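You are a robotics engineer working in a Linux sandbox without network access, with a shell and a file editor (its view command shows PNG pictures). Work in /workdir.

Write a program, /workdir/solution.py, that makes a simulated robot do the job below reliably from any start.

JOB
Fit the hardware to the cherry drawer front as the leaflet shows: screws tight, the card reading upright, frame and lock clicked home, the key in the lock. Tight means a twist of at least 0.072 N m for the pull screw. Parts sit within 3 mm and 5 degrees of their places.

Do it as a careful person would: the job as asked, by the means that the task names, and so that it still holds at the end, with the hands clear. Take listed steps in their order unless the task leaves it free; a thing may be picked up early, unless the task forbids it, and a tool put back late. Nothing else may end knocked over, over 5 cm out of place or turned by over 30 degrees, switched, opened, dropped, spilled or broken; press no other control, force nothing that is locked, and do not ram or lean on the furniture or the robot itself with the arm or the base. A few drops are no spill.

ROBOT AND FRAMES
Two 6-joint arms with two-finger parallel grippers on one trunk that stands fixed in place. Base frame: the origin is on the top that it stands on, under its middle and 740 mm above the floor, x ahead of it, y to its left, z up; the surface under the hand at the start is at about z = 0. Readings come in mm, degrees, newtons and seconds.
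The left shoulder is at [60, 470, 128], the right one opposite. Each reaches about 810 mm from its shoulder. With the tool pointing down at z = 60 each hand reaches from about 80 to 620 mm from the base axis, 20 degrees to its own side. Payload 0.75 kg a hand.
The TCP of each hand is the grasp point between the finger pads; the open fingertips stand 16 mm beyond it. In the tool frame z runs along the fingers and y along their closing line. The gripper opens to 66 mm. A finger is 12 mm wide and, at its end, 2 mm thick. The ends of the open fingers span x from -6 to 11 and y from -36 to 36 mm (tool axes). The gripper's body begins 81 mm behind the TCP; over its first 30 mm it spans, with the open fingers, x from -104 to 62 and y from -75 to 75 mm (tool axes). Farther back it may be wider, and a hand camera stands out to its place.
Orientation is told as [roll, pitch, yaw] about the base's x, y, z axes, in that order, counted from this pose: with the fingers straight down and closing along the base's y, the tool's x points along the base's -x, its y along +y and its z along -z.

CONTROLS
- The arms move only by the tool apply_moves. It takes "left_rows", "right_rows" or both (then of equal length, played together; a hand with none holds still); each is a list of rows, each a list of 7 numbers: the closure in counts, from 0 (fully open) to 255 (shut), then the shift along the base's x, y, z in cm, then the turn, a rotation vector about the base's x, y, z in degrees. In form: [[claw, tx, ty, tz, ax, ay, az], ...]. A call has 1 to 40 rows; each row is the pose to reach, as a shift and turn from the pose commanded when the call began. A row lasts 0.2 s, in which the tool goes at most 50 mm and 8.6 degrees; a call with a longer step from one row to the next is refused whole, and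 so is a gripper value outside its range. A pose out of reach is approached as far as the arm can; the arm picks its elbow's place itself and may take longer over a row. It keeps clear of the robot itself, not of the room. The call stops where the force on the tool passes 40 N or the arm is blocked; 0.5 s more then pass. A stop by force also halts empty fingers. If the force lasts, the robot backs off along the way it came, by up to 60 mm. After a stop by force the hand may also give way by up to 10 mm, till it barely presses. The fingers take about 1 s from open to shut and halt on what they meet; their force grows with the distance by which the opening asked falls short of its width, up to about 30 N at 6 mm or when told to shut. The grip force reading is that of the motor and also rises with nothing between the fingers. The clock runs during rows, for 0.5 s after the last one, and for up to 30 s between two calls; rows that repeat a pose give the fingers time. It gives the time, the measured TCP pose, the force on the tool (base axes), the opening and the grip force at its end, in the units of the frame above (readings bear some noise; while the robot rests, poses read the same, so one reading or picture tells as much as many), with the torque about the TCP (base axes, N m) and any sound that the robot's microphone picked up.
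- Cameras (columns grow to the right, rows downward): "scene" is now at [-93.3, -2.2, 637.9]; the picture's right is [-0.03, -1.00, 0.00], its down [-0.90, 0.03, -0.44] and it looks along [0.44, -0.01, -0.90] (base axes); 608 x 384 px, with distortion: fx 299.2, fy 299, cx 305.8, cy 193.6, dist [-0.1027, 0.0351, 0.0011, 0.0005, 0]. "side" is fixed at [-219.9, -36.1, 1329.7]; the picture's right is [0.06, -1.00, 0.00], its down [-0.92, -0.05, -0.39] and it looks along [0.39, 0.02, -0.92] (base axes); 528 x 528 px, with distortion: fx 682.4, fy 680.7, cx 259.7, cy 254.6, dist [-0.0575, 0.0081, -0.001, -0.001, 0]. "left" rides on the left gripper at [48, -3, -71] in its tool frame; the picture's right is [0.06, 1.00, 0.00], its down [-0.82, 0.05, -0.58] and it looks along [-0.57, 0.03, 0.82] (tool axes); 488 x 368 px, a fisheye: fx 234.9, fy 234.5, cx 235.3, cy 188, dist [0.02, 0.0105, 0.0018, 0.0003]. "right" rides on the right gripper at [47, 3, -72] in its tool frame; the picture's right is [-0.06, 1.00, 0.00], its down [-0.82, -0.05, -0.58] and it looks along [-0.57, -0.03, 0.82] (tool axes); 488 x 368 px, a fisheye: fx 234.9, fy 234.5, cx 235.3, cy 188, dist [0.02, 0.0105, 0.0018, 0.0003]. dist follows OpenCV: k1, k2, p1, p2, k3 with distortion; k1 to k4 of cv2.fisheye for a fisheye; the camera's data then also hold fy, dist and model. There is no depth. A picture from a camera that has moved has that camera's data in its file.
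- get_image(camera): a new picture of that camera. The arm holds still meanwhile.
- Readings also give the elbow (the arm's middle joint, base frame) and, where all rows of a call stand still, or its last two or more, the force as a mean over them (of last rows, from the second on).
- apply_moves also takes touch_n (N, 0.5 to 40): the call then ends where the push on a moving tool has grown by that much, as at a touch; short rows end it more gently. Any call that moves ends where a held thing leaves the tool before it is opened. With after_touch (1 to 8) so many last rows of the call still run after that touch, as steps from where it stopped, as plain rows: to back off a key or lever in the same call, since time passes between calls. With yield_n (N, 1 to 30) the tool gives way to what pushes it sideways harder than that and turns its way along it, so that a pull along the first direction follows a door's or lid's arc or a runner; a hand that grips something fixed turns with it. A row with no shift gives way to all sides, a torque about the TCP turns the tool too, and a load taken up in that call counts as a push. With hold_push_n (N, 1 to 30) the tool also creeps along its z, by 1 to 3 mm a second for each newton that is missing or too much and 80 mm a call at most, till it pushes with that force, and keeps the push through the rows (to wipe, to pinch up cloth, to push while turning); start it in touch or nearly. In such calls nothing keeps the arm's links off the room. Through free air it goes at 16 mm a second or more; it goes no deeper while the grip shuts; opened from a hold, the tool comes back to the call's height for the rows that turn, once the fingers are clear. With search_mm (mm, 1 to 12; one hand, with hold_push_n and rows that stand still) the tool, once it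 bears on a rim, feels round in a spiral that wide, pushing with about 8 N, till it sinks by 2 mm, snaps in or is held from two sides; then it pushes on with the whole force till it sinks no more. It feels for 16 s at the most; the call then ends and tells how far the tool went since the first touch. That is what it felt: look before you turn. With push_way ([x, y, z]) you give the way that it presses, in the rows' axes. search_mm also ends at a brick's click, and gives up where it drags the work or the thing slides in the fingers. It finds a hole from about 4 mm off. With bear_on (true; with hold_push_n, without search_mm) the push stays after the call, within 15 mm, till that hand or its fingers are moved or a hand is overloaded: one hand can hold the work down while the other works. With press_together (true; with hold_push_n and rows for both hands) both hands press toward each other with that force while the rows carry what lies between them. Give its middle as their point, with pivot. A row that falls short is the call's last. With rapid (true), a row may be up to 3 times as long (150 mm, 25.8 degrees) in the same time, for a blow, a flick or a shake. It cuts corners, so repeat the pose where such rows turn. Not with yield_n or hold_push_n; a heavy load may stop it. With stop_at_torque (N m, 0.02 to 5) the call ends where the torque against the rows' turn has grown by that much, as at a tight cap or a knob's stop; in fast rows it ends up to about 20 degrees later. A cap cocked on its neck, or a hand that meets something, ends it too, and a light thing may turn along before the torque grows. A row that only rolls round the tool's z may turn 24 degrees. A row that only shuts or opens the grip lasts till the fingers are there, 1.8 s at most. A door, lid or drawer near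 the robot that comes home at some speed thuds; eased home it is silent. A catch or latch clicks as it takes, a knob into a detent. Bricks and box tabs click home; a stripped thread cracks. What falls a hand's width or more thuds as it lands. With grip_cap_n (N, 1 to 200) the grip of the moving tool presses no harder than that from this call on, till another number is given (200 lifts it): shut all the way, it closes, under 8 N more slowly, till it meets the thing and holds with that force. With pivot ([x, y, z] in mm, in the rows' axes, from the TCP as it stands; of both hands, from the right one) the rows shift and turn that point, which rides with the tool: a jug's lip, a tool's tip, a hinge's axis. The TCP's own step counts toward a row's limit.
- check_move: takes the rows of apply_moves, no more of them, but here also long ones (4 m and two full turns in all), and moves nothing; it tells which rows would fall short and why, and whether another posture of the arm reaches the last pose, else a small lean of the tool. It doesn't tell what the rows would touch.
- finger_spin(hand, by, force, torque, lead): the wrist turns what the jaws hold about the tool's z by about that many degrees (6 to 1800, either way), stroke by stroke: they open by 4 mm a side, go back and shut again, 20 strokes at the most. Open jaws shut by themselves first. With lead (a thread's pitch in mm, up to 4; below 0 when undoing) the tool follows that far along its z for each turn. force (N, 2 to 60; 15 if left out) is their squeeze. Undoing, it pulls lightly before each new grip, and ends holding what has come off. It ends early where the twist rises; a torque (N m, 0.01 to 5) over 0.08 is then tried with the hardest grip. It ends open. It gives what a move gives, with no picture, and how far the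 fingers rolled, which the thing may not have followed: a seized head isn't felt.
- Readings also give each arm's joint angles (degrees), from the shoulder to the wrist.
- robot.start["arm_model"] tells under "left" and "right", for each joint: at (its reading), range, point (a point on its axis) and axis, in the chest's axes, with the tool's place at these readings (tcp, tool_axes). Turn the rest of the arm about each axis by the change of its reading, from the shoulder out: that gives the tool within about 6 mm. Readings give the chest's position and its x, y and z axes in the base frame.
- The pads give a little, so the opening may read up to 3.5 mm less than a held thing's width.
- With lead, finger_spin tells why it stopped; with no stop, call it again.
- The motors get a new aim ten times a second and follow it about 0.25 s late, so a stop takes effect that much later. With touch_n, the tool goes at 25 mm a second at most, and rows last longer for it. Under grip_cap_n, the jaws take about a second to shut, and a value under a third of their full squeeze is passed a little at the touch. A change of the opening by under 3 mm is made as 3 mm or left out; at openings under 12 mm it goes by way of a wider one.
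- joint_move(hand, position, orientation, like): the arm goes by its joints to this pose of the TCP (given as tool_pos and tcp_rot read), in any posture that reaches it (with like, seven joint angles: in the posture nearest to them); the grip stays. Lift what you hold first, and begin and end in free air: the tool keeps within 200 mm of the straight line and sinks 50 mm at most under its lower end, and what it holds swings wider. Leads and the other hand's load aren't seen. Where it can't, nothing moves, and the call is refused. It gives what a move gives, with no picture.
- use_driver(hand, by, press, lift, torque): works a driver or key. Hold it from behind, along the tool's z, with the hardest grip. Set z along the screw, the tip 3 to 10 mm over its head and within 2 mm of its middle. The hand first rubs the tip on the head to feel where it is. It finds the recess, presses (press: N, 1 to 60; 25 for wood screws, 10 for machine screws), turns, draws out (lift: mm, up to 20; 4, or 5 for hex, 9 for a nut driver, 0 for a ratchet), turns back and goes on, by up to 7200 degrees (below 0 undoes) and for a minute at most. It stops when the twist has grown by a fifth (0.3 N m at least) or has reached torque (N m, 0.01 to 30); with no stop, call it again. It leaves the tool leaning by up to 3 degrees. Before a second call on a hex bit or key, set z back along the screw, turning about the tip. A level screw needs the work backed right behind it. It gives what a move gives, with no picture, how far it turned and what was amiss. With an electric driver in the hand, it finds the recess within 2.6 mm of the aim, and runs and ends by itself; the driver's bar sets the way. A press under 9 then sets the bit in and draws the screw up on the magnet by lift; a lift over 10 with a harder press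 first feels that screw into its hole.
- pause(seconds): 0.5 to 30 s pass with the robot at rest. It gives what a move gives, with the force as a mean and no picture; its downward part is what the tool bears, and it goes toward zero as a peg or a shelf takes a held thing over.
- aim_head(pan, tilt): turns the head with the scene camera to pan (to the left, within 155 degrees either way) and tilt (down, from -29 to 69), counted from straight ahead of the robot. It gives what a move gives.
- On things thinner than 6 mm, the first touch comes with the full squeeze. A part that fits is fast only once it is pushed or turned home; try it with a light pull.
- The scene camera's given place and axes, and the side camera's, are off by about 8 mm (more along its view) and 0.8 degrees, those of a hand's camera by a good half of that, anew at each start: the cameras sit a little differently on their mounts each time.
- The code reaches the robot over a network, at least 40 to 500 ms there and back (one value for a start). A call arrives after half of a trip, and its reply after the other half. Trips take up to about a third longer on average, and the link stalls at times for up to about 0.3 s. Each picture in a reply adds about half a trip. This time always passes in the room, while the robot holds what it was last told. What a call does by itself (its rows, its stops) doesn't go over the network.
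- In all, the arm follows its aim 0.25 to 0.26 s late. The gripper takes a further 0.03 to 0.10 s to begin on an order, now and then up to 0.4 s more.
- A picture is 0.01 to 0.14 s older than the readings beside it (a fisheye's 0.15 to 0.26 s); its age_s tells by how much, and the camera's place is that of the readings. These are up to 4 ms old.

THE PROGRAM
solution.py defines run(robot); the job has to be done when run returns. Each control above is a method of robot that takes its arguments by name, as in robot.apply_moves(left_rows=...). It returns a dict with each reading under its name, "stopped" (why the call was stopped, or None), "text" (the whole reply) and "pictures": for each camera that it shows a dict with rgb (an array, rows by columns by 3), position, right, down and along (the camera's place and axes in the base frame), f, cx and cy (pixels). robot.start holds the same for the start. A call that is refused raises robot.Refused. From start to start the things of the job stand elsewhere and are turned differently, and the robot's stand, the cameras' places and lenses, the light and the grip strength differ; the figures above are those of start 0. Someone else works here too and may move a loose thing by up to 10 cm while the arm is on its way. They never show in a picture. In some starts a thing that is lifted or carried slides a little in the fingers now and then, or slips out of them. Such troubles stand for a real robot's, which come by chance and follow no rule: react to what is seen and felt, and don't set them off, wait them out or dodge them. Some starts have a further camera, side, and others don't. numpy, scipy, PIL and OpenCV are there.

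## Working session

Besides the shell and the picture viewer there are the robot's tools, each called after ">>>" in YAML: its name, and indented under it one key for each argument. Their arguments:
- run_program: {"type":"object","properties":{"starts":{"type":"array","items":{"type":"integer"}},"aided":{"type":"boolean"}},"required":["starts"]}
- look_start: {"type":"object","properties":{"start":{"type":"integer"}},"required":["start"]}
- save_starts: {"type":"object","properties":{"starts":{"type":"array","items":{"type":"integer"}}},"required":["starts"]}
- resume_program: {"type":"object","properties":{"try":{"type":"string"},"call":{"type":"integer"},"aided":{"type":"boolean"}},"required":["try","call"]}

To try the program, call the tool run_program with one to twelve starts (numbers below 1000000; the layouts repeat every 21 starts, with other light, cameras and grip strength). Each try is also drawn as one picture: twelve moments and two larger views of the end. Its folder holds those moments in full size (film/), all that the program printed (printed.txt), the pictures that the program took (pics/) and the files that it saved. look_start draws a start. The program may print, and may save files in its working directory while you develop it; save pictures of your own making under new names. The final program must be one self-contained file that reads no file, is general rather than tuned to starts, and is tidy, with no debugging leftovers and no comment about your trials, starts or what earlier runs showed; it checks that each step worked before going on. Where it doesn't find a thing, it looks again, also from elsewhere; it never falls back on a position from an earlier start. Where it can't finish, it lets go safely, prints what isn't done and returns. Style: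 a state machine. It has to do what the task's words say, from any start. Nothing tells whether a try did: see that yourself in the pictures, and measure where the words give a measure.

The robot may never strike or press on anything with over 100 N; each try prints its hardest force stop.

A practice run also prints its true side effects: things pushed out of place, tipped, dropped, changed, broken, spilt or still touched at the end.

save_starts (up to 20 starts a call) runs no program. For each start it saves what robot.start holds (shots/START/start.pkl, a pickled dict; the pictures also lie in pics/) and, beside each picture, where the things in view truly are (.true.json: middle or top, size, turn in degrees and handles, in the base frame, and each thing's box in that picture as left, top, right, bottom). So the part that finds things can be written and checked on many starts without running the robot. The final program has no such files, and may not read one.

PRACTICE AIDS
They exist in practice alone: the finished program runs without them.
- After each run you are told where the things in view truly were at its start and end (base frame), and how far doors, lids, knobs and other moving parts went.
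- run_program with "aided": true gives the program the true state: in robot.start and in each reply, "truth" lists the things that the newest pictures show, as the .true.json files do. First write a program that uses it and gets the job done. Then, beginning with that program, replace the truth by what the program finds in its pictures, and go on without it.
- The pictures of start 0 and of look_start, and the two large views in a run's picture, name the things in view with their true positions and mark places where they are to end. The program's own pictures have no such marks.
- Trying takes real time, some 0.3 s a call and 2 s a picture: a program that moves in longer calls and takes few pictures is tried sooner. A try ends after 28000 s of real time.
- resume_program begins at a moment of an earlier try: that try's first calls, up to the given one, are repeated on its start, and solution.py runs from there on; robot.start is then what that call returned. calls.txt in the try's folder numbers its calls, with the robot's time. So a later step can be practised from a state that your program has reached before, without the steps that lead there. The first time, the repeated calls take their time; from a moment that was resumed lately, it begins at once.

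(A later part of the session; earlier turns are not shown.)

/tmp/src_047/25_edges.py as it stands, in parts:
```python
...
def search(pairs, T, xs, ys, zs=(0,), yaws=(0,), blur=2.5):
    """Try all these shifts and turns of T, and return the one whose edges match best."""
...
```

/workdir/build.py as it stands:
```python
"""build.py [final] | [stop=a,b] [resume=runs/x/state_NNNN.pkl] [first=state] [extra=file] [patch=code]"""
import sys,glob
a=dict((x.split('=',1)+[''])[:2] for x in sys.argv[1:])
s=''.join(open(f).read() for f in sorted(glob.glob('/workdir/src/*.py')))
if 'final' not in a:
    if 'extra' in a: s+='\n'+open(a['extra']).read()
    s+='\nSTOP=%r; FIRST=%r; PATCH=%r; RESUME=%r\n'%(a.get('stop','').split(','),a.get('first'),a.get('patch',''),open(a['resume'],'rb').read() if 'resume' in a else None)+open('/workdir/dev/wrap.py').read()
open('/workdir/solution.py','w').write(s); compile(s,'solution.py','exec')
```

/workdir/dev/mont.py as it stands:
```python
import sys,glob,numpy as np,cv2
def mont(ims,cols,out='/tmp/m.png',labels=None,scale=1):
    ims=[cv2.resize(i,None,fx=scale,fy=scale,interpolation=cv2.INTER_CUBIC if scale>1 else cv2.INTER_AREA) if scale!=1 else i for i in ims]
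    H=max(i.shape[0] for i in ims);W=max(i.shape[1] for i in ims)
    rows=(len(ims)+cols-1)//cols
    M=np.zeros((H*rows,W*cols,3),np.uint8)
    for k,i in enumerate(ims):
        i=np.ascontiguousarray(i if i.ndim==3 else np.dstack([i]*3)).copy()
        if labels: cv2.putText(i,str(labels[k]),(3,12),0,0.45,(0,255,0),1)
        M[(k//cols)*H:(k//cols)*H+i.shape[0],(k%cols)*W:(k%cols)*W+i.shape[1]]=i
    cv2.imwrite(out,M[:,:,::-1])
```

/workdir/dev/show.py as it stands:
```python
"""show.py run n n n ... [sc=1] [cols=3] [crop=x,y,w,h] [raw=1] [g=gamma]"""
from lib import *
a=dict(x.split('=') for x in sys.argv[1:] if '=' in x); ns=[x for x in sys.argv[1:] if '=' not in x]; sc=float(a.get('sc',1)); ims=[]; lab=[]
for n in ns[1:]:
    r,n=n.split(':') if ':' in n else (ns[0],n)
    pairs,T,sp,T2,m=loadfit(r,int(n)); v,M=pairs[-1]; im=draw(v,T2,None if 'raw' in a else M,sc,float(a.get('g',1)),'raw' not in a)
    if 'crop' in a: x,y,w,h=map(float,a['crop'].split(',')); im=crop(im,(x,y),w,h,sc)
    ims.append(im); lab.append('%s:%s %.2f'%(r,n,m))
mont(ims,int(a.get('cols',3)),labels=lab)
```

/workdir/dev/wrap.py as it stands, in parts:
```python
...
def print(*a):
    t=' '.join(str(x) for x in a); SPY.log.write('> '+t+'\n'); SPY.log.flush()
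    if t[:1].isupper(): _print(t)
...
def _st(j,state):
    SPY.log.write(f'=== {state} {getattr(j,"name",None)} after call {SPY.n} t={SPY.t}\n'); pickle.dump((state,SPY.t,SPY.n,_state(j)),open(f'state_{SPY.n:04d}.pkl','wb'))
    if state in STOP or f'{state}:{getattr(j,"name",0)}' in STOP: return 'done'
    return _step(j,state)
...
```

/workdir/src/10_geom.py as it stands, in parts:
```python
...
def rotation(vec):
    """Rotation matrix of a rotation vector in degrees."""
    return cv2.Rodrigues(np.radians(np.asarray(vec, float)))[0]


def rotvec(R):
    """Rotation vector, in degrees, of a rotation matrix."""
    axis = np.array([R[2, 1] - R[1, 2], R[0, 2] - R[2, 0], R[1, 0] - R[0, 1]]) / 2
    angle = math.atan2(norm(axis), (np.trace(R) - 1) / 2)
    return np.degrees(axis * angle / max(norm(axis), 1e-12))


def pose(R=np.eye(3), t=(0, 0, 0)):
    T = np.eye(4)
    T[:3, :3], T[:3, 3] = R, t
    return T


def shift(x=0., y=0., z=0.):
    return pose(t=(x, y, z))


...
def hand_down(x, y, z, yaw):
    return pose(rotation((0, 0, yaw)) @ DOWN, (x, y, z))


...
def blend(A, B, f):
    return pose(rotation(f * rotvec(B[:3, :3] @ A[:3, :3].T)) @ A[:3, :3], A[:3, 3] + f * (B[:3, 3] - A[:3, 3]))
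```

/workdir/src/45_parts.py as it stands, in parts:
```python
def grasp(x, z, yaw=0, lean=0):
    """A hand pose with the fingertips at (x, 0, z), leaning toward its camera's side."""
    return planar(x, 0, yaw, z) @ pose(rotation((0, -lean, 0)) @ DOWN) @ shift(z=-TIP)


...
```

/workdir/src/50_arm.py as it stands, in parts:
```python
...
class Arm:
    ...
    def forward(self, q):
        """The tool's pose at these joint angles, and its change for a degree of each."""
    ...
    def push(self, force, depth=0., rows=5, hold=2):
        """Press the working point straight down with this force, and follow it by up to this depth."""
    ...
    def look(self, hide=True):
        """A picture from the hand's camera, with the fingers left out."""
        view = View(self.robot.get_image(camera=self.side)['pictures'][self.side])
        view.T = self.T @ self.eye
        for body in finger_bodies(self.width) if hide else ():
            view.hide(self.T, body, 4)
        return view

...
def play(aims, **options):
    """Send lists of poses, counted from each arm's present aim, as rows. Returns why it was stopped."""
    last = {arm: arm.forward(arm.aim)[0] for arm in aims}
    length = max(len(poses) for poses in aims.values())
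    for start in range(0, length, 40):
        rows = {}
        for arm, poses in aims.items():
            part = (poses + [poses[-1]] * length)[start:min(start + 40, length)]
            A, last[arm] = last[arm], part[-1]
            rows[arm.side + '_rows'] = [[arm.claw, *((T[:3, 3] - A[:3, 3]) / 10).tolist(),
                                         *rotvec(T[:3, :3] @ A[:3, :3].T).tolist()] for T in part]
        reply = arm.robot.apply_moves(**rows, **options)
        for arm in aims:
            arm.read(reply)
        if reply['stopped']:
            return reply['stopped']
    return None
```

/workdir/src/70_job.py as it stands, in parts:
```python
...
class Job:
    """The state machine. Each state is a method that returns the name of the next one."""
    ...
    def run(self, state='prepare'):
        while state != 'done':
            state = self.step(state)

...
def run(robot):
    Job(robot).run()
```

>>> run_program:
  starts: [0,1,2,3]
  aided: true

```text
start 0: the program ran to its end; ended at 423 s after 289 calls; force stops 0; side effects: none; picture: runs/048_start0/film.png
truly, at the start (base frame, mm): cherry drawer front middle [232.0, -15.0, 10.0], turned -83.0 degrees; pull backplate middle [387.0, 289.0, 26.0], turned -88.0 degrees; drawer pull middle [503.0, 293.0, 31.0], turned -88.0 degrees; label card middle [183.0, -358.0, 31.0], turned -52.0 degrees; lock ring middle [328.0, 288.0, 26.0], turned -88.0 degrees; drawer key middle [331.0, 228.0, 25.0], turned -88.0 degrees; pull screw middle [234.0, -257.0, 32.0], turned -78.0 degrees; pull screw middle [273.0, -249.0, 32.0], turned -78.0 degrees; card frame middle [448.0, 291.0, 16.0], turned -88.0 degrees; drawer lock middle [326.0, 348.0, 16.0], turned -88.0 degrees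; hardware board middle [413.0, 290.0, 14.0], turned -88.0 degrees; electric cross screwdriver middle [382.0, -285.0, 159.0], turned -99.0 degrees; way bar (green end pushed in: it drives in; red: o middle [377.0, -284.0, 108.0], slid to 5.0 (shut -5.0, open 5.0); electric cross screwdriver shaft middle [383.0, -285.0, 55.0], turned to -0.0 degrees (shut 0.0, open 360.0); screw block middle [253.0, -253.0, 15.0], turned -78.0 degrees; cross screwdriver middle [370.0, -367.0, 101.0], turned -99.0 degrees
truly, at the end (base frame, mm): cherry drawer front middle [253.0, 0.0, 10.0], turned -6.0 degrees; pull backplate middle [250.0, -33.0, 21.0], turned -6.0 degrees; drawer pull middle [249.0, -34.0, 37.0], turned -6.0 degrees; label card middle [183.0, -358.0, 31.0], turned -52.0 degrees; lock ring middle [328.0, 288.0, 26.0], turned -88.0 degrees; drawer key middle [331.0, 228.0, 25.0], turned -88.0 degrees; pull screw middle [190.0, -27.0, 24.0], turned -158.0 degrees; pull screw middle [309.0, -40.0, 24.0], turned 31.0 degrees; card frame middle [264.0, 42.0, 26.0], turned -13.0 degrees; drawer lock middle [326.0, 347.0, 16.0], turned -88.0 degrees; cross screwdriver middle [370.0, -367.0, 101.0], turned -99.0 degrees; electric cross screwdriver middle [382.0, -285.0, 159.0], turned -99.0 degrees; way bar (green end pushed in: it drives in; red: o middle [377.0, -284.0, 108.0], slid to 5.0 (shut -5.0, open 5.0); card rest middle [183.0, -358.0, 15.0], turned -52.0 degrees; screw block middle [252.0, -256.0, 15.0], turned -77.0 degrees; hardware board middle [413.0, 290.0, 14.0], turned -88.0 degrees
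truly, parts that move: way bar (green end pushed in: it drives in; red: o slides from -5 (shut) to 5 (open) mm: 5 at the start, 5 to 5 on the way, 5 at the end; electric cross screwdriver shaft turns from 0 (shut) to 360 (open) degrees: -0 at the start, -0 to -0 on the way, -0 at the end
EXC Trouble('the left arm was stopped: stopped in row 17 (left hand): the held thing left the tool; the commanded pose is now the measured one')

start 1: the program ran to its end; ended at 572 s after 363 calls; force stops 1, the hardest at 40 N; side effects: hw lock is still touched; picture: runs/048_start1/film.png
truly, at the start (base frame, mm): cherry drawer front middle [230.0, -6.0, 10.0], turned -100.0 degrees; pull backplate middle [402.0, 297.0, 26.0], turned -87.0 degrees; drawer pull middle [518.0, 303.0, 31.0], turned -87.0 degrees; label card middle [285.0, -395.0, 31.0], turned -99.0 degrees; lock ring middle [343.0, 295.0, 26.0], turned -87.0 degrees; drawer key middle [347.0, 235.0, 25.0], turned -87.0 degrees; pull screw middle [193.0, -251.0, 32.0], turned -101.0 degrees; pull screw middle [232.0, -259.0, 32.0], turned -101.0 degrees; card frame middle [463.0, 300.0, 16.0], turned -87.0 degrees; drawer lock middle [341.0, 355.0, 16.0], turned -87.0 degrees; hardware board middle [428.0, 298.0, 14.0], turned -87.0 degrees; electric cross screwdriver middle [377.0, -309.0, 159.0], turned -89.0 degrees; screw block middle [213.0, -255.0, 15.0], turned -101.0 degrees; way bar (green end pushed in: it drives in; red: o middle [372.0, -309.0, 108.0], slid to 5.0 (shut -5.0, open 5.0); electric cross screwdriver shaft middle [378.0, -309.0, 55.0], turned to -0.0 degrees (shut 0.0, open 360.0); tool block middle [379.0, -351.0, 35.0], turned -89.0 degrees
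truly, at the end (base frame, mm): cherry drawer front middle [247.0, 4.0, 10.0], turned -7.0 degrees; pull backplate middle [243.0, -30.0, 21.0], turned -7.0 degrees; drawer pull middle [243.0, -30.0, 37.0], turned -7.0 degrees; label card middle [251.0, 36.0, 18.0], turned -7.0 degrees; lock ring middle [365.0, 22.0, 20.0], turned -8.0 degrees; drawer key middle [347.0, 235.0, 25.0], turned -87.0 degrees; pull screw middle [162.0, -81.0, 3.0], turned -167.0 degrees; pull screw middle [342.0, -46.0, 22.0], turned -91.0 degrees; card frame middle [251.0, 36.0, 19.0], turned -7.0 degrees; drawer lock middle [365.0, 22.0, 16.0], turned -7.0 degrees; cross screwdriver middle [380.0, -392.0, 101.0], turned -89.0 degrees; electric cross screwdriver middle [377.0, -309.0, 159.0], turned -89.0 degrees; way bar (green end pushed in: it drives in; red: o middle [372.0, -309.0, 108.0], slid to 5.0 (shut -5.0, open 5.0); hardware board middle [428.0, 299.0, 14.0], turned -87.0 degrees; card rest middle [285.0, -395.0, 15.0], turned -99.0 degrees; drawer front leaflet middle [681.0, 56.0, 133.0], turned -88.0 degrees
truly, parts that move: way bar (green end pushed in: it drives in; red: o slides from -5 (shut) to 5 (open) mm: 5 at the start, 5 to 5 on the way, 5 at the end; electric cross screwdriver shaft turns from 0 (shut) to 360 (open) degrees: -0 at the start, -0 to -0 on the way, -0 at the end
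EXC Trouble('the left arm was stopped: stopped in row 7 (left hand): the force on the tool passed its limit at 40 N (the readings are from after the stop); the commanded pose is now the measured one')

start 2: the program ran to its end; ended at 628 s after 431 calls; force stops 1, the hardest at 40 N; side effects: none; picture: runs/048_start2/film.png
truly, at the start (base frame, mm): cherry drawer front middle [312.0, -54.0, 10.0], turned -99.0 degrees; pull backplate middle [349.0, 267.0, 26.0], turned -97.0 degrees; drawer pull middle [464.0, 254.0, 31.0], turned -97.0 degrees; label card middle [138.0, -329.0, 31.0], turned -53.0 degrees; lock ring middle [290.0, 273.0, 26.0], turned -97.0 degrees; drawer key middle [284.0, 214.0, 25.0], turned -97.0 degrees; pull screw middle [331.0, -298.0, 32.0], turned -106.0 degrees; pull screw middle [370.0, -310.0, 32.0], turned -106.0 degrees; card frame middle [409.0, 260.0, 16.0], turned -97.0 degrees; drawer lock middle [297.0, 333.0, 16.0], turned -97.0 degrees; hardware board middle [374.0, 264.0, 14.0], turned -97.0 degrees; electric cross screwdriver middle [520.0, -276.0, 159.0], turned -116.0 degrees; way bar (green end pushed in: it drives in; red: o middle [516.0, -274.0, 108.0], slid to 5.0 (shut -5.0, open 5.0); screw block middle [350.0, -304.0, 15.0], turned -106.0 degrees; cross screwdriver middle [485.0, -351.0, 101.0], turned -116.0 degrees; electric cross screwdriver shaft middle [521.0, -276.0, 55.0], turned to -0.0 degrees (shut 0.0, open 360.0)
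truly, at the end (base frame, mm): cherry drawer front middle [267.0, -25.0, 10.0], turned 11.0 degrees; pull backplate middle [274.0, -58.0, 21.0], turned 11.0 degrees; drawer pull middle [273.0, -58.0, 37.0], turned 11.0 degrees; label card middle [138.0, -329.0, 31.0], turned -53.0 degrees; lock ring middle [374.0, 29.0, 20.0], turned 12.0 degrees; drawer key middle [284.0, 214.0, 25.0], turned -97.0 degrees; pull screw middle [215.0, -70.0, 24.0], turned -154.0 degrees; pull screw middle [333.0, -47.0, 24.0], turned 11.0 degrees; card frame middle [261.0, 6.0, 19.0], turned 11.0 degrees; drawer lock middle [374.0, 29.0, 16.0], turned 12.0 degrees; hardware board middle [374.0, 264.0, 14.0], turned -97.0 degrees; cross screwdriver middle [485.0, -351.0, 101.0], turned -116.0 degrees; card rest middle [138.0, -329.0, 15.0], turned -53.0 degrees; screw block middle [351.0, -305.0, 15.0], turned -107.0 degrees; way bar (green end pushed in: it drives in; red: o middle [516.0, -274.0, 108.0], slid to 5.0 (shut -5.0, open 5.0); drawer front leaflet middle [718.0, -73.0, 133.0], turned -91.0 degrees
truly, parts that move: way bar (green end pushed in: it drives in; red: o slides from -5 (shut) to 5 (open) mm: 5 at the start, 5 to 5 on the way, 5 at the end; electric cross screwdriver shaft turns from 0 (shut) to 360 (open) degrees: -0 at the start, -0 to -0 on the way, -0 at the end
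EXC Trouble('the left arm was stopped: stopped in row 5 (left hand): the force on the tool passed its limit at 40 N (the readings are from after the stop); the commanded pose is now the measured one')

start 3: the program ran to its end; ended at 349 s after 222 calls; force stops 0; side effects: none; picture: runs/048_start3/film.png
truly, at the start (base frame, mm): cherry drawer front middle [288.0, -52.0, 10.0], turned -87.0 degrees; pull backplate middle [198.0, 244.0, 26.0], turned -82.0 degrees; drawer pull middle [313.0, 261.0, 31.0], turned -82.0 degrees; label card middle [312.0, -425.0, 31.0], turned -101.0 degrees; lock ring middle [140.0, 235.0, 26.0], turned -82.0 degrees; drawer key middle [150.0, 176.0, 25.0], turned -82.0 degrees; pull screw middle [343.0, -302.0, 32.0], turned -79.0 degrees; pull screw middle [382.0, -295.0, 32.0], turned -79.0 degrees; card frame middle [259.0, 253.0, 16.0], turned -82.0 degrees; drawer lock middle [131.0, 295.0, 16.0], turned -82.0 degrees; hardware board middle [224.0, 248.0, 14.0], turned -82.0 degrees; electric cross screwdriver middle [467.0, -298.0, 159.0], turned -80.0 degrees; way bar (green end pushed in: it drives in; red: o middle [463.0, -299.0, 108.0], slid to 5.0 (shut -5.0, open 5.0); screw block middle [363.0, -298.0, 15.0], turned -79.0 degrees; electric cross screwdriver shaft middle [468.0, -298.0, 55.0], turned to -0.0 degrees (shut 0.0, open 360.0); cross screwdriver middle [483.0, -380.0, 101.0], turned -80.0 degrees
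truly, at the end (base frame, mm): cherry drawer front middle [267.0, -21.0, 10.0], turned 4.0 degrees; pull backplate middle [269.0, -55.0, 21.0], turned 4.0 degrees; drawer pull middle [269.0, -55.0, 37.0], turned 5.0 degrees; label card middle [297.0, -279.0, 1.0], turned -77.0 degrees; lock ring middle [140.0, 235.0, 26.0], turned -82.0 degrees; drawer key middle [150.0, 176.0, 25.0], turned -82.0 degrees; pull screw middle [209.0, -59.0, 24.0], turned -150.0 degrees; pull screw middle [329.0, -50.0, 24.0], turned 128.0 degrees; card frame middle [259.0, 253.0, 16.0], turned -82.0 degrees; drawer lock middle [131.0, 295.0, 16.0], turned -82.0 degrees; screw block middle [363.0, -298.0, 15.0], turned -79.0 degrees; way bar (green end pushed in: it drives in; red: o middle [463.0, -299.0, 108.0], slid to 5.0 (shut -5.0, open 5.0); electric cross screwdriver middle [467.0, -298.0, 159.0], turned -80.0 degrees; card rest middle [312.0, -425.0, 15.0], turned -101.0 degrees; tool block middle [476.0, -340.0, 35.0], turned -80.0 degrees; cross screwdriver middle [483.0, -380.0, 101.0], turned -80.0 degrees
truly, parts that move: way bar (green end pushed in: it drives in; red: o slides from -5 (shut) to 5 (open) mm: 5 at the start, 5 to 5 on the way, 5 at the end; electric cross screwdriver shaft turns from 0 (shut) to 360 (open) degrees: -0 at the start, -0 to -0 on the way, -0 at the end
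EXC Trouble('the right arm was stopped: stopped in row 12 (right hand): the held thing left the tool; the commanded pose is now the measured one')
```

```bash
cd /workdir && cat > dev/lg.py <<'E'
"""lg.py run [start=N] [part=name] [from=call] [to=call] [all=1|2] : compact log"""
import sys,glob,re
a=dict(x.split('=') for x in sys.argv[2:])
for d in sorted(glob.glob(f"/workdir/runs/{int(sys.argv[1]):03d}_start{a.get('start','*')}")):
  n=0; part=''; out=[]; print('#####',d[-12:])
  for l in open(d+'/log.txt'):
    m=re.match(r'(\d+) ',l)
    if m: n=int(m[1])
    if l.startswith('==='): part=l
    if not int(a.get('from',0))<=n<=int(a.get('to',1e9)) or not re.search(a.get('part',''),part): continue
    l=l.rstrip()
    if 'get_image' in l: continue
    if l.startswith('   fit'):
        w=l.split()
        if a.get('all')=='2': print(re.sub(r' +',' ',l))
        else: print(f' {w[0][3:]}:{w[3].lstrip("0")}',end='')
        continue
    if m and 'all' not in a and not re.search(r"g-?[\d.]+ +\S",l) and re.search('apply_moves|aim_head|pause',l): continue
    if l.startswith('> held') and 'all' not in a and 'held' not in a: continue
    if l.startswith('  ') and 'tb' not in a: continue
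    l=re.sub(r'(\.\d)\d+',r'\1',l) if l[0]=='>' else l
    print(re.sub(r' +',' ',l.replace('apply_moves','mv').replace(', ',' ').replace('after call ','@'))[:int(a.get('w',260))])
E
python3 dev/lg.py 48 start=0 held=1 part='screw|card|frame'; python3 dev/lg.py 48 start=1 held=1 part='screw|card|lock'
```

```text
##### s/048_start0
=== take near screw @110 t=181.0
> grasp gap 57.1 spin 20.2 [-2.7 0. 31.7]
 55:.79 56:.72 57:.85 58:.87 59:.86 60:.87> grasp [0.0 0.7 0.3] [ 0.1 0.1 -0.0]
> width 7.8 30.0
 61:.86> held [-0.0 -0.0 0. ] [ 0.0 0.0 -0. ] 0.8
 62:.93> held [-0.1 -0.0 0. ] [0.0 0.0 0. ] 0.9
=== carry near screw @128 t=206.2
 63:.64> held [-0.1 -0.2 -0. ] [ 0.0 -0.0 -0. ] 0.6
 64:.74> off [-0.4 -0.7 69.6] [ 0.5 -1.1 2.8]
 65:.60> held [-0.0 0.0 -0.0] [-0.0 -0.0 0. ] 0.6
 66:.60> off [-1.8 0.0 27.2] [0.2 0.2 0.0]
=== seat near screw @132 t=212.7
 67:.60> held [ 0.0 0. -0. ] [0. 0.0 0. ] 0.6
 68:.68> off [-0.8 -1.2 11.1] [ 0.7 -0.1 -0.7]
 69:.87> held [0.0 0.0 0.0] [-0.0 -0.1 -0. ] 0.8
 70:.69> off [-0.3 0.1 11.2] [ 0.9 -0.3 -0.6]
 71:.73> held [ 0.0 0.1 -0. ] [-0.0 -0.0 -0. ] 0.7
 72:.70> off [ 0.0 0.1 11.2] [ 1.0 -0.2 -0.6]
 73:.73> held [-0.0 0.2 -0.0] [-0.0 -0.0 0. ] 0.7
 74:.68> off [1.4 0.9 8.5] [ 1.3 -0.1 -0.1]
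 75:.87> held [-0.2 0.5 -0.0] [-0.0 -0.0 -0. ] 0.8
 76:.67> off [1.1 0.9 5.3] [ 1.5 -0.2 -0.0]
 77:.69> held [-0.3 0.5 -0. ] [-0.0 -0.0 -0. ] 0.6
 78:.59> off [-0.0 0.6 1.2] [ 1.3 -0.2 -0.1]
 79:.69 80:.68> lies [-2.5 0.1 -1.6 ] [-0.2 -0. 0. ]
=== check near screw @152 t=236.3
=== choose near screw @153 t=237.8
=== take far screw @153 t=237.8
> grasp gap 16.5 spin 28.4 [-2.7 0. 31.7]
 81:.87 82:.84 83:.80 84:.74 85:.83 86:.63> grasp [-0.0 0.0 0.1] [ 0.4 -0.2 -0.1]
> width 7.8 30.1
 87:.73> held [ 0.2 -0.1 0.0] [ 0.0 0.1 -0. ] 0.7
 88:.93> held [ 0.1 -0.0 0.0] [0.0 0.0 0. ] 0.9
=== carry far screw @168 t=257.6
 89:.79> held [ 0.2 -0.0 0.0] [ 0.0 0.1 -0. ] 0.7
 90:.76> off [-7.6 1.6 65.6] [ 1.6 0.6 -0.7]
 91:.87> held [0.2 0. 0. ] [ 0.0 0.0 -0. ] 0.8
 92:.73> off [ 2.8 -1.2 25.3] [-0.4 -0.3 0.0]
=== seat far screw @172 t=265.8
 93:.86> held [ 0.2 -0.0 0. ] [0.0 0.1 0. ] 0.8
 94:.72> off [ 0.1 -0.7 11.5 ] [-0.2 0.3 0.5]
 95:.71> held [ 0.2 -0.1 0. ] [ 0.0 0.1 -0. ] 0.7
 96:.70> off [-0.3 0.0 12.1] [-0.2 0.1 0.6]
 97:.80> held [ 0.2 -0.1 0. ] [0.0 0.1 0. ] 0.8
 98:.72> off [-0.1 -0.3 12.2] [-0.3 0.2 0.6]
 99:.65> held [ 0.2 -0.1 0. ] [ 0.0 0.1 -0. ] 0.6
 100:.68> off [-0.0 0.1 11.5] [-0.4 0.1 0.7]
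 101:.80> held [ 0.2 -0.1 0. ] [ 0.0 0.1 -0. ] 0.8
 102:.77> off [0.3 0.5 6.8] [-0.5 0.3 0.5]
 103:.86> held [ 0.2 -0.0 0. ] [ 0.0 0.0 -0. ] 0.8
 104:.75> off [0.4 0.6 3.5] [-0.7 0.4 0.4]
 105:.73> held [ 0.2 -0.0 0.0] [ 0.0 0.0 -0. ] 0.7
 106:.73> off [ 0.6 0.8 -1.7] [-1.1 0.5 0.5]
 107:.69 108:.76> lies [-2.9 0.2 -1.2] [-0.0 -0.0 0. ]
=== check far screw @197 t=295.9
=== choose far screw @198 t=297.4
=== take card @198 t=297.4
> grasp gap 68.6 spin 85.1 [ 0. 0. 15.4]
 109:.93 110:.91 111:.88 112:.98205 305.8 mv [] r [181.7 -356.3 58.4] [-0.3 -0.5 126.9] F[-1.6 -1.6 6.0] w55.9 g0.2 ["right hand out of reach approached as far as the arm can: row 2 (row 2: the arm would meet the robot's body; short by 7.0 mm and 1.0 degrees)"]
206 306.6 mv [] r [181.6 -356.4 58.3] [-0.3 -0.5 126.9] F[-1.3 -1.8 5.5] w55.9 g0.1 ["right hand out of reach approached as far as the arm can: row 1 (row 1: the arm would meet the robot's body; short by 4.0 mm and 0.0 degrees)"]
207 307.6 mv [] r [181.6 -356.4 58.2] [-0.3 -0.5 126.9] F[-1.3 -1.6 6.3] w55.9 g0.0 ["right hand out of reach approached as far as the arm can: row 2 (row 2: the arm would meet the robot's body; short by 7.0 mm and 0.0 degrees)"]
208 308.6 mv [] r [181.5 -356.5 58.1] [-0.3 -0.5 126.9] F[-1.4 -1.6 4.8] w55.9 g0.0 ["right hand out of reach approached as far as the arm can: row 2 (row 2: the arm would meet the robot's body; short by 8.0 mm and 0.0 degrees)"]
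209 309.4 mv [] r [181.5 -356.5 58.0] [-0.3 -0.5 126.9] F[-1.6 -2.2 4.4] w55.9 g0.0 ["right hand out of reach approached as far as the arm can: row 1 (row 1: the arm would meet the robot's body; short by 4.0 mm and 0.0 degrees)"]
210 310.2 mv [] r [181.5 -356.5 58.0] [-0.3 -0.5 126.9] F[-1.7 -1.3 5.6] w55.9 g0.0 ["right hand out of reach approached as far as the arm can: row 1 (row 1: the arm would meet the robot's body; short by 5.0 mm and 0.0 degrees)"]
211 311.0 mv [] r [181.4 -356.6 57.9] [-0.3 -0.5 126.9] F[-0.5 -2.1 5.2] w55.9 g0.1 ["right hand out of reach approached as far as the arm can: row 1 (row 1: the arm would meet the robot's body; short by 4.0 mm and 0.0 degrees)"]
212 311.8 mv [] r [181.6 -357.0 57.9] [-0.3 -0.5 126.9] F[-0.5 -2.2 4.5] w55.9 g0.1 ["right hand out of reach approached as far as the arm can: row 1 (row 1: the arm would meet the robot's body; short by 4.0 mm and 0.0 degrees)"]
213 312.6 mv [] r [181.5 -357.0 57.8] [-0.3 -0.5 126.9] F[-2.1 -1.7 5.4] w55.9 g0.0 ["right hand out of reach approached as far as the arm can: row 1 (row 1: the arm would meet the robot's body; short by 4.0 mm and 0.0 degrees)"]
214 313.4 mv [] r [181.5 -357.1 57.8] [-0.2 -0.5 126.9] F[-1.0 -2.2 4.3] w55.9 g0.0 ["right hand out of reach approached as far as the arm can: row 1 (row 1: the arm would meet the robot's body; short by 4.0 mm and 0.0 degrees)"]
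215 314.1 mv [] r [181.5 -357.1 57.7] [-0.2 -0.5 126.9] F[-1.0 -2.1 3.8] w55.9 g0.0 ["right hand out of reach approached as far as the arm can: row 1 (row 1: the arm would meet the robot's body; short by 5.0 mm and 0.0 degrees)"]
216 314.9 mv [] r [181.4 -357.1 57.6] [-0.2 -0.5 126.9] F[-0.9 -2.0 4.7] w55.9 g0.1 ["right hand out of reach approached as far as the arm can: row 1 (row 1: the arm would meet the robot's body; short by 5.0 mm and 0.0 degrees)"]
 113:.89 114:1.00> grasp [ 0.2 -0.9 -12.9 ] [-0.0 0.2 -0.1 ]
> width 0.0 21.0
 115:1.00> held [ 0.3 -1. 0.0] [-0.0 -0.0 0.1] 1.0
 116:.63> held [-1.5 -1.1 0. ] [-0.0 -0.0 0.3] 0.6
=== carry card @223 t=325.7
 117:.28> held [ 0.9 -0.2 0. ] [-0. -0.0 0.5] 0.2
 118:1.00> off [ 3.2 1.4 64.4 ] [0.1 0.2 0.0]
 119:.56> held [ 1.3 2.2 -0. ] [-0.0 -0.0 0.3] 0.5
 120:.89> off [-0.1 1.7 12.8 ] [ 0.3 0.2 -0.0]
=== seat card @227 t=332.1
 121:.29> held [1.8 0.0 0. ] [-0. -0.0 0.2] 0.2
 122:.86> off [ 0.5 -1.9 3.1] [ 1.6 0.5 -0.3]
 123:.41> held [1.5 1.0 0. ] [ 0. -0. 0.0] 0.4
 124:.87> off [-0.1 0.0 10.0] [-0.0 -0.1 0.1]
 125:.66> held [ 0.7 1.4 -0. ] [ 0.0 0. -0.0] 0.6
 126:.76> off [0.6 0.9 2.8 ] [ 1.1 -0.0 -0.2]
 127:.31> held [ 0.9 0.8 -0. ] [0.0 0.0 0.3] 0.3
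 128:.87> off [ 0.4 -0.7 4.3] [ 0.8 -0.0 0.2]
 129:.59> held [ 1.3 1.6 -0. ] [-0.0 -0.0 0.1] 0.5
 130:.82> off [0.3 0.8 3.9] [ 1.1 -0.1 0.0]
 131:.29> held [1.7 0.0 0. ] [ 0. -0.0 -0.0] 0.2
 132:.86> off [ 0.4 -1.6 4. ] [ 0.5 0.0 -0.3]
 133:.44> held [ 1.0 0.9 -0.0] [-0. -0.1 -0.3] 0.4
 134:.85> off [0.0 0.2 8.7 ] [-0.3 -0.4 -0.1]
 135:.59> held [ 0.9 1.9 -0. ] [ 0. -0.0 -0.2] 0.5
 136:.72> off [0.4 1.2 4.1] [ 0.2 -0.1 -0.1]
 137:.38> held [ 1.1 1.7 -0. ] [ 0.0 0.0 -0.0] 0.3
 138:.82> off [ 0.2 -0.6 4.6] [-0.0 -0.1 0.1]
 139:.31> held [ 1.0 1.0 -0. ] [0.0 0.0 0.0] 0.3
 140:.85> off [ 0.2 -0.4 4.5] [ 0.0 -0.1 0.0]
 141:.66> held [ 1.2 1.4 -0. ] [-0.0 -0.0 -0.1] 0.6
 142:.67> off [0.7 0.6 0.3] [ 1.1 -0.1 0.0]
 143:.66 144:.47> lies [ 0.3 -0.3 -1.0] [ 0.2 -0.1 0.6]
=== check card @266 t=379.8
=== choose card @267 t=381.3
=== take frame @269 t=392.4
> grasp gap 438.4 spin -60.3 [ 0. 0. 17.2]
 145:.98 146:.99 147:.99 148:1.00 149:1.00 150:1.00> grasp [-0.6 0.5 -0.0] [-0.4 -0.1 -0.1]
> width 46.9 29.5
 151:.98> held [-0.1 0.0 0.0] [ 0.1 -0.3 0.0] 0.9
 152:1.00> held [-0.1 0.0 0.0] [ 0.1 -0.2 0.0] 1.0
=== carry frame @288 t=418.9
289 423.4 mv [] l [257.3 34.8 98.6] [-2.7 -0.2 -7.8] F[-2.9 5.3 -1.7] w0.0 g23.2 stopped in row 17 (left hand): the held thing left the tool; the commanded pose is now the measured one ['stopped in row 17 (left hand): the held thing left the tool; the commande
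EXC Traceback (most recent call last):
<run_path>.Trouble: the left arm was stopped: stopped in row 17 (left hand): the held thing left the tool; the commanded pose is now the measured one
##### s/048_start1
=== take near screw @106 t=185.0
> grasp gap 86.7 spin 3.4 [-2.7 0. 31.7]
 53:.79 54:.80 55:.88 56:.76 57:.80 58:.89> grasp [ 1.9 -0.5 0.8] [ 0.3 -0.1 -0.2]
> width 7.8 33.1
 59:.71> held [ 0.0 -0.4 0. ] [0.0 0.0 0. ] 0.7
 60:.71> held [ 0.0 -0.3 -0.0] [0.0 0.1 0. ] 0.7
=== carry near screw @125 t=212.0
 61:.69> held [ 0.1 -0.4 0. ] [0.0 0.1 0. ] 0.6
 62:.85> off [-5.9 16.6 68.1] [ 4.2 1.6 -3.3]
 63:.81> held [ 0.1 -0.4 0. ] [0.0 0.1 0. ] 0.8
 64:.77> off [-0.0 -0.4 27.0] [ 0.2 0.0 -0.1]
=== seat near screw @129 t=218.7
 65:.57> held [-0.1 0.0 -0.0] [-0.0 0.0 -0. ] 0.5
 66:.78> off [-0.4 -0.7 10.1] [ 0.1 0.0 -0.2]
 67:.69> held [-0.1 -0.5 -0. ] [0.0 0.0 0. ] 0.6
 68:.77> off [-0.2 -0.5 10.7] [ 0.2 0.0 -0.2]
 69:.73> held [-0.0 -0.4 -0. ] [0.0 0.1 0. ] 0.7
 70:.76> off [ 0.0 -0.1 11.0] [ 0.2 0.0 -0.2]
 71:.73> held [-0.0 -0.4 -0. ] [0.0 0.1 0. ] 0.7
 72:.78> off [ 0.0 -0.7 7.2] [ 0.5 0.0 -0.1]
 73:.67> held [-0.3 0.3 -0.0] [-0.0 -0.0 0. ] 0.6
 74:.78> off [0.4 2.6 6.8] [ 1.1 -0.2 -0.0]
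 75:.81 76:.37> lies [ 5.3 -7.6 -0.3] [ 0.0 -0.1 0. ]
=== check near screw @147 t=241.5
=== choose near screw @148 t=243.2
=== take far screw @148 t=243.2
> grasp gap 36.3 spin 16.7 [-2.7 0. 31.7]
 77:.96 78:.92 79:.87 80:.89 81:.83 82:.63> grasp [1.0 0.8 0.4] [-0.0 -0.4 -0.2]
> width 7.8 32.9
 83:.87> held [ 0. -0.0 0. ] [-0.0 -0.0 -0. ] 0.8
 84:.69> held [-0.1 -0.4 -0.0] [0.0 0.0 0. ] 0.6
=== carry far screw @165 t=267.2
 85:.71> held [-0.1 -0.2 0. ] [ 0.0 -0.1 0. ] 0.7
 86:.85> off [-12.1 -2.9 66.8] [ 2.0 0.6 -0.9]
 87:.69> held [-0.2 0.2 -0. ] [-0.0 -0.1 -0. ] 0.6
 88:.81> off [-0.4 3.0 18.9] [ 0.2 0.0 -0.0]
=== seat far screw @169 t=277.0
 89:.69> held [-0.4 -0.4 -0.0] [ 0.0 -0.0 -0. ] 0.6
 90:.79> off [ 0.0 0.1 10.8] [-0.8 0.4 0.1]
 91:.85> held [-0.3 0.0 -0.0] [-0.0 -0.1 0. ] 0.8
 92:.78> off [-0.2 0.5 7.7] [-1.2 0.5 0.1]
 93:.46> held [0.0 0.1 0.0] [-0.0 -0.1 -0. ] 0.4
 94:.82> off [-0.8 -1.2 7.3] [-1.8 0.7 -0.0]
 95:.77 96:.24> lies [-9.2 0.9 -0.4] [-0.0 -0.1 0. ]
=== check far screw @181 t=292.9
=== choose far screw @182 t=294.7
=== take card @182 t=294.7
> grasp gap -3.6 spin -118.8 [ 0. 0. 15.4]
 97:.92 98:.90 99:.90 100:1.00 101:.88 102:1.00> grasp [-0.8 -0.4 0.2] [-0.5 0.5 0.0]
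> width 37.4 7.2
 103:1.00> held [-0.3 -0.4 -0.0] [-0.0 0.1 -0.2] 1.0
 104:1.00> held [-0.4 -0.4 0. ] [-0.1 0.2 -0.2] 1.0
=== carry card @200 t=330.3
 105:.77> held [-0.4 -0.4 0.0] [-0.1 0.2 -0.2] 0.7
 106:1.00> off [-11.2 -1.3 60.5] [0.4 0.4 0.1]
 107:.80> held [-0.4 -0.4 0. ] [-0.0 0.3 -0.2] 0.8
 108:.87> off [-0.9 -1.8 15.7] [ 0.1 0.1 -0.1]
=== seat card @204 t=339.4
 109:.93> held [-0.5 -0.4 0.0] [-0.0 0.3 -0.2] 0.9
 110:.87> off [-0.4 -0.1 5.2] [ 0.3 -0.0 0.3]
 111:.98> held [-0.5 -0.4 0.0] [-0.1 0.3 -0.2] 0.9
 112:.86> off [ 0.3 -0.5 8.4 ] [-0.3 -0.2 -0.0]
 113:.98> held [-0.5 -0.4 -0. ] [-0.1 0.2 -0.2] 0.9
 114:.87> off [-0.0 -0.6 4.2 ] [-0.1 -0.3 -0.0]
 115:1.00> held [-0.5 -0.4 0. ] [-0.0 0.3 -0.2] 1.0
 116:.89> off [ 0.0 -0.1 4.1] [ 0.1 -0.4 -0.0]
 117:1.00> held [-0.5 -0.4 -0. ] [-0.1 0.2 -0.2] 1.0
 118:.88> off [0.2 0.1 4.0] [ 0.3 -0.5 -0.0]
 119:1.00 120:1.00> lies [ 0.3 0.5 -0.1] [ 0.5 -0.0 0.0]
=== check card @221 t=360.5
=== choose card @222 t=362.2
=== take lock @315 t=502.4
> grasp gap 527.2 spin -66.7 [ 0. 0. 14.]
 171:.94 172:.92 173:.93 174:.87 175:.94 176:.90> grasp [-0.8 -1.1 0.2] [-0.2 -0.1 0.2]
> width 22.6 33.0
 177:.96> held [-0.4 -0.0 -0.0] [-0.0 0.2 0.1] 0.9
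 178:.96> held [-0.3 0.0 -0.0] [0.0 0.2 0.1] 0.9
=== carry lock @331 t=525.6
 179:.88> held [-0.4 -0.0 -0.0] [0.0 0.3 0.3] 0.8
 180:1.00> off [ 0.3 0.7 73.4] [-0.3 0.1 0.4]
 181:.92> held [-0.4 -0.0 -0.0] [-0.0 0.1 0.2] 0.9
 182:1.00> off [-0.3 -0.1 32.9] [-0.1 -0.3 -0.0]
=== seat lock @335 t=532.6
 183:1.00> held [-0.3 -0.0 -0.0] [0.0 0.1 0.0] 1.0
 184:1.00> off [ 0.1 0.2 19.2 ] [ 0.1 0. -0.3]
 185:1.00> held [-0.4 -0.0 -0.0] [-0.0 0.1 0.1] 1.0
 186:1.00> off [-0.2 0.4 14.8] [-0.1 -0.1 -0.2]
 187:1.00> held [-0.4 -0.0 -0.0] [-0.0 0.2 0.0] 1.0
 188:1.00> off [-0.3 0.3 10.7] [-0.2 -0.1 -0.3]
 189:1.00> held [-0.4 -0.0 -0.0] [-0.0 0.2 0.2] 1.0
 190:1.00> off [-0.2 0.4 7.1] [-0.4 -0.2 -0.1]
 191:1.00> held [-0.4 -0.0 -0.0] [-0.0 0.2 0.2] 1.0
 192:1.00> off [-0.4 0.3 3.8] [-0.6 -0.3 -0.2]
 193:.96> held [-0.4 -0.0 -0.0] [-0.0 0.2 0.3] 0.9
 194:1.00> off [-0.0 0.1 2.7] [-0.8 -0.5 -0.0]
 195:1.00 196:.87> lies [0.2 0.1 0.1] [ 0.2 0.3 -0.3]
=== press lock @353 t=555.2
 197:1.00 198:.91> lies [ 0.1 0.2 -0.0] [-0.1 0.0 -0.0]
361 567.8 mv [] l [372.1 27.0 43.7] [-0.2 1.6 -8.5] F[8.6 -12.2 26.8] w9.1 g0.1 ['heard: snap']
> pushed 8 heard: snap [-0.9 -0.7 -0.8]
> pushed 16 head pan tilt: [-0.1 59.9] [-0.9 -0.6 -0.8 ]
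363 571.9 mv [] l [371.9 26.7 43.7] [-0.1 1.3 -8.8] F[9.4 -14.8 5.6] w9.1 g0.0 stopped in row 7 (left hand): the force on the tool passed its limit at 40 N (the readings are from after the stop); the commanded pose is now the measured one ['stops so far: 1 the
EXC Traceback (most recent call last):
<run_path>.Trouble: the left arm was stopped: stopped in row 7 (left hand): the force on the tool passed its limit at 40 N (the readings are from after the stop); the commanded pose is now the measured one
```

```bash
cd /workdir && sed -i "s#def rundir(r): .*#def rundir(r): r=(str(r)+'.*').split('.'); return sorted(glob.glob(f'/workdir/runs/{int(r[0]):03d}_start{r[1]}'))[0]#" dev/lib.py && python3 dev/show.py 48.0 59 62 72 48.1:70 48.1:72 48.1:74 48.0:80 48.0:108 cols=4 sc=4 crop=240,125,84,130
```

```text
(no output)
```

View /tmp/m.png

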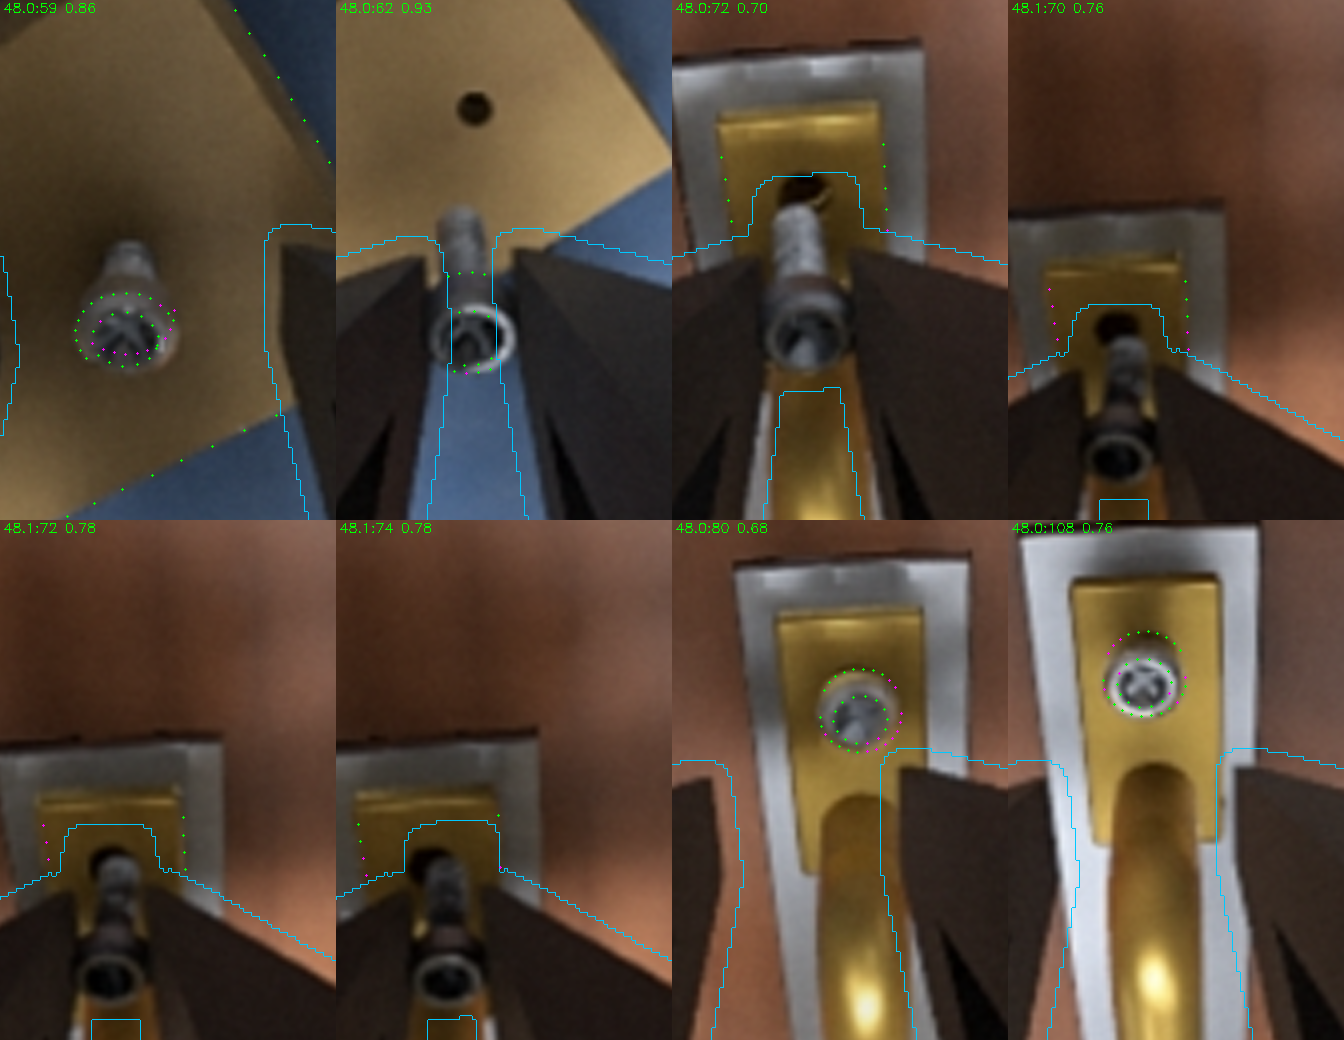

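```bash
cd /workdir
cat > /tmp/x.py <<'E'
def _probe(self):
    import re
    arm=self.right; A=arm.forward(arm.aim)[0]
    def row(T): return [0,*((T[:3,3]-A[:3,3])/10).tolist(),*rotvec(T[:3,:3]@A[:3,:3].T).tolist()]
    first=True
    for bearing in(40,):
      for spin,roll,lean in[(s,0,0) for s in(0,30,60,75,90,105,120,150,-30,-60,-75,-90,-105,-120,-150)]+[(s,r,0) for s in(75,-105) for r in(4,8)]+[(s,0,l) for s in(75,-105,60,-120) for l in(-15,15)]:
        rs=np.arange(230,110,-4); u=np.array([math.cos(math.radians(bearing)),math.sin(math.radians(bearing))]); t=np.array([-u[1],u[0],0])
        Ts=[pose(rotation(t*roll)@rotation((0,0,bearing+spin)),(*(arm.shoulder+r*u),29))@grasp(0,0,0,lean) for r in rs]
        pre=[blend(A,shift(z=100)@Ts[0],.5) if abs(spin+bearing)<170 else hand_down(300,-250,200,100),shift(z=100)@Ts[0]]
        o=self.robot.check_move(right_rows=[row(T) for T in pre+Ts])
        if first: print('KEYS',list(o.keys()),o['text'][:600]); first=False
        m=re.search(r'rows? (\d+)',o['text'])
        print('probe',spin,roll,lean,rs[int(m[1])-3] if m else None,o['text'][:0])
    return 'done'
Job.prepare=_probe
E
python3 build.py extra=/tmp/x.py
```

```text
(no output)
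```

>>> run_program:
  starts: [0]

```text
start 0: the program ran to its end; ended at 2 s after 27 calls; force stops 0; side effects: none; picture: runs/049_start0/film.png
truly, at the start (base frame, mm): cherry drawer front middle [232.0, -15.0, 10.0], turned -83.0 degrees; pull backplate middle [387.0, 289.0, 26.0], turned -88.0 degrees; drawer pull middle [503.0, 293.0, 31.0], turned -88.0 degrees; label card middle [183.0, -358.0, 31.0], turned -52.0 degrees; lock ring middle [328.0, 288.0, 26.0], turned -88.0 degrees; drawer key middle [331.0, 228.0, 25.0], turned -88.0 degrees; pull screw middle [234.0, -257.0, 32.0], turned -78.0 degrees; pull screw middle [273.0, -249.0, 32.0], turned -78.0 degrees; card frame middle [448.0, 291.0, 16.0], turned -88.0 degrees; drawer lock middle [326.0, 348.0, 16.0], turned -88.0 degrees; hardware board middle [413.0, 290.0, 14.0], turned -88.0 degrees; electric cross screwdriver middle [382.0, -285.0, 159.0], turned -99.0 degrees; way bar (green end pushed in: it drives in; red: o middle [377.0, -284.0, 108.0], slid to 5.0 (shut -5.0, open 5.0); electric cross screwdriver shaft middle [383.0, -285.0, 55.0], turned to -0.0 degrees (shut 0.0, open 360.0); screw block middle [253.0, -253.0, 15.0], turned -78.0 degrees; cross screwdriver middle [370.0, -367.0, 101.0], turned -99.0 degrees
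truly, at the end (base frame, mm): cherry drawer front middle [232.0, -15.0, 10.0], turned -83.0 degrees; pull backplate middle [387.0, 289.0, 26.0], turned -88.0 degrees; drawer pull middle [503.0, 293.0, 31.0], turned -88.0 degrees; label card middle [183.0, -358.0, 31.0], turned -52.0 degrees; lock ring middle [328.0, 288.0, 26.0], turned -88.0 degrees; drawer key middle [331.0, 228.0, 25.0], turned -88.0 degrees; pull screw middle [234.0, -257.0, 32.0], turned -78.0 degrees; pull screw middle [273.0, -249.0, 32.0], turned -78.0 degrees; card frame middle [448.0, 291.0, 16.0], turned -88.0 degrees; drawer lock middle [326.0, 348.0, 16.0], turned -88.0 degrees; hardware board middle [413.0, 290.0, 14.0], turned -88.0 degrees; electric cross screwdriver middle [382.0, -285.0, 159.0], turned -99.0 degrees; way bar (green end pushed in: it drives in; red: o middle [377.0, -284.0, 108.0], slid to 5.0 (shut -5.0, open 5.0); electric cross screwdriver shaft middle [383.0, -285.0, 55.0], turned to -0.0 degrees (shut 0.0, open 360.0); screw block middle [253.0, -253.0, 15.0], turned -78.0 degrees; cross screwdriver middle [370.0, -367.0, 101.0], turned -99.0 degrees
truly, parts that move: way bar (green end pushed in: it drives in; red: o slides from -5 (shut) to 5 (open) mm: 5 at the start, 5 to 5 on the way, 5 at the end; electric cross screwdriver shaft turns from 0 (shut) to 360 (open) degrees: -0 at the start, -0 to -0 on the way, -0 at the end
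KEYS ['stopped', 'text', 'right hand would fall short', 'pictures'] right hand would fall short: row 29, 30, 31, 32 (row 29: the arm would meet the robot's body; short by 5.0 mm and 0.0 degrees; no clear posture reaches the last pose from here)
```

```bash
cd /workdir && grep "^> probe" runs/049_start0/log.txt | cut -c9- | tr '\n' ';'; grep check_move runs/049_start0/log.txt | sed -n '5p' | cut -c1-900
```

```text
0 0 0 126 ;30 0 0 146 ;60 0 0 174 ;75 0 0 174 ;90 0 0 170 ;105 0 0 174 ;120 0 0 174 ;150 0 0 114 ;-30 0 0 154 ;-60 0 0 174 ;-75 0 0 170 ;-90 0 0 170 ;-105 0 0 174 ;-120 0 0 170 ;-150 0 0 146 ;75 4 0 170 ;75 8 0 162 ;-105 4 0 170 ;-105 8 0 162 ;75 0 -15 166 ;75 0 15 178 ;-105 0 -15 174 ;-105 0 15 166 ;60 0 -15 158 ;60 0 15 186 ;-120 0 -15 182 ;-120 0 15 158 ;5 0.0 check_move [] r None None FNone wNone gNone  ["right hand would fall short: row 18, 19, 20, 21, 22, 23, 24, 25, 26, 27, 28, 29, 30, 31, 32 (row 18: the arm would meet the robot's body; short by 5.0 mm and 0.0 degrees; no clear posture reaches the last pose from here)"]
```

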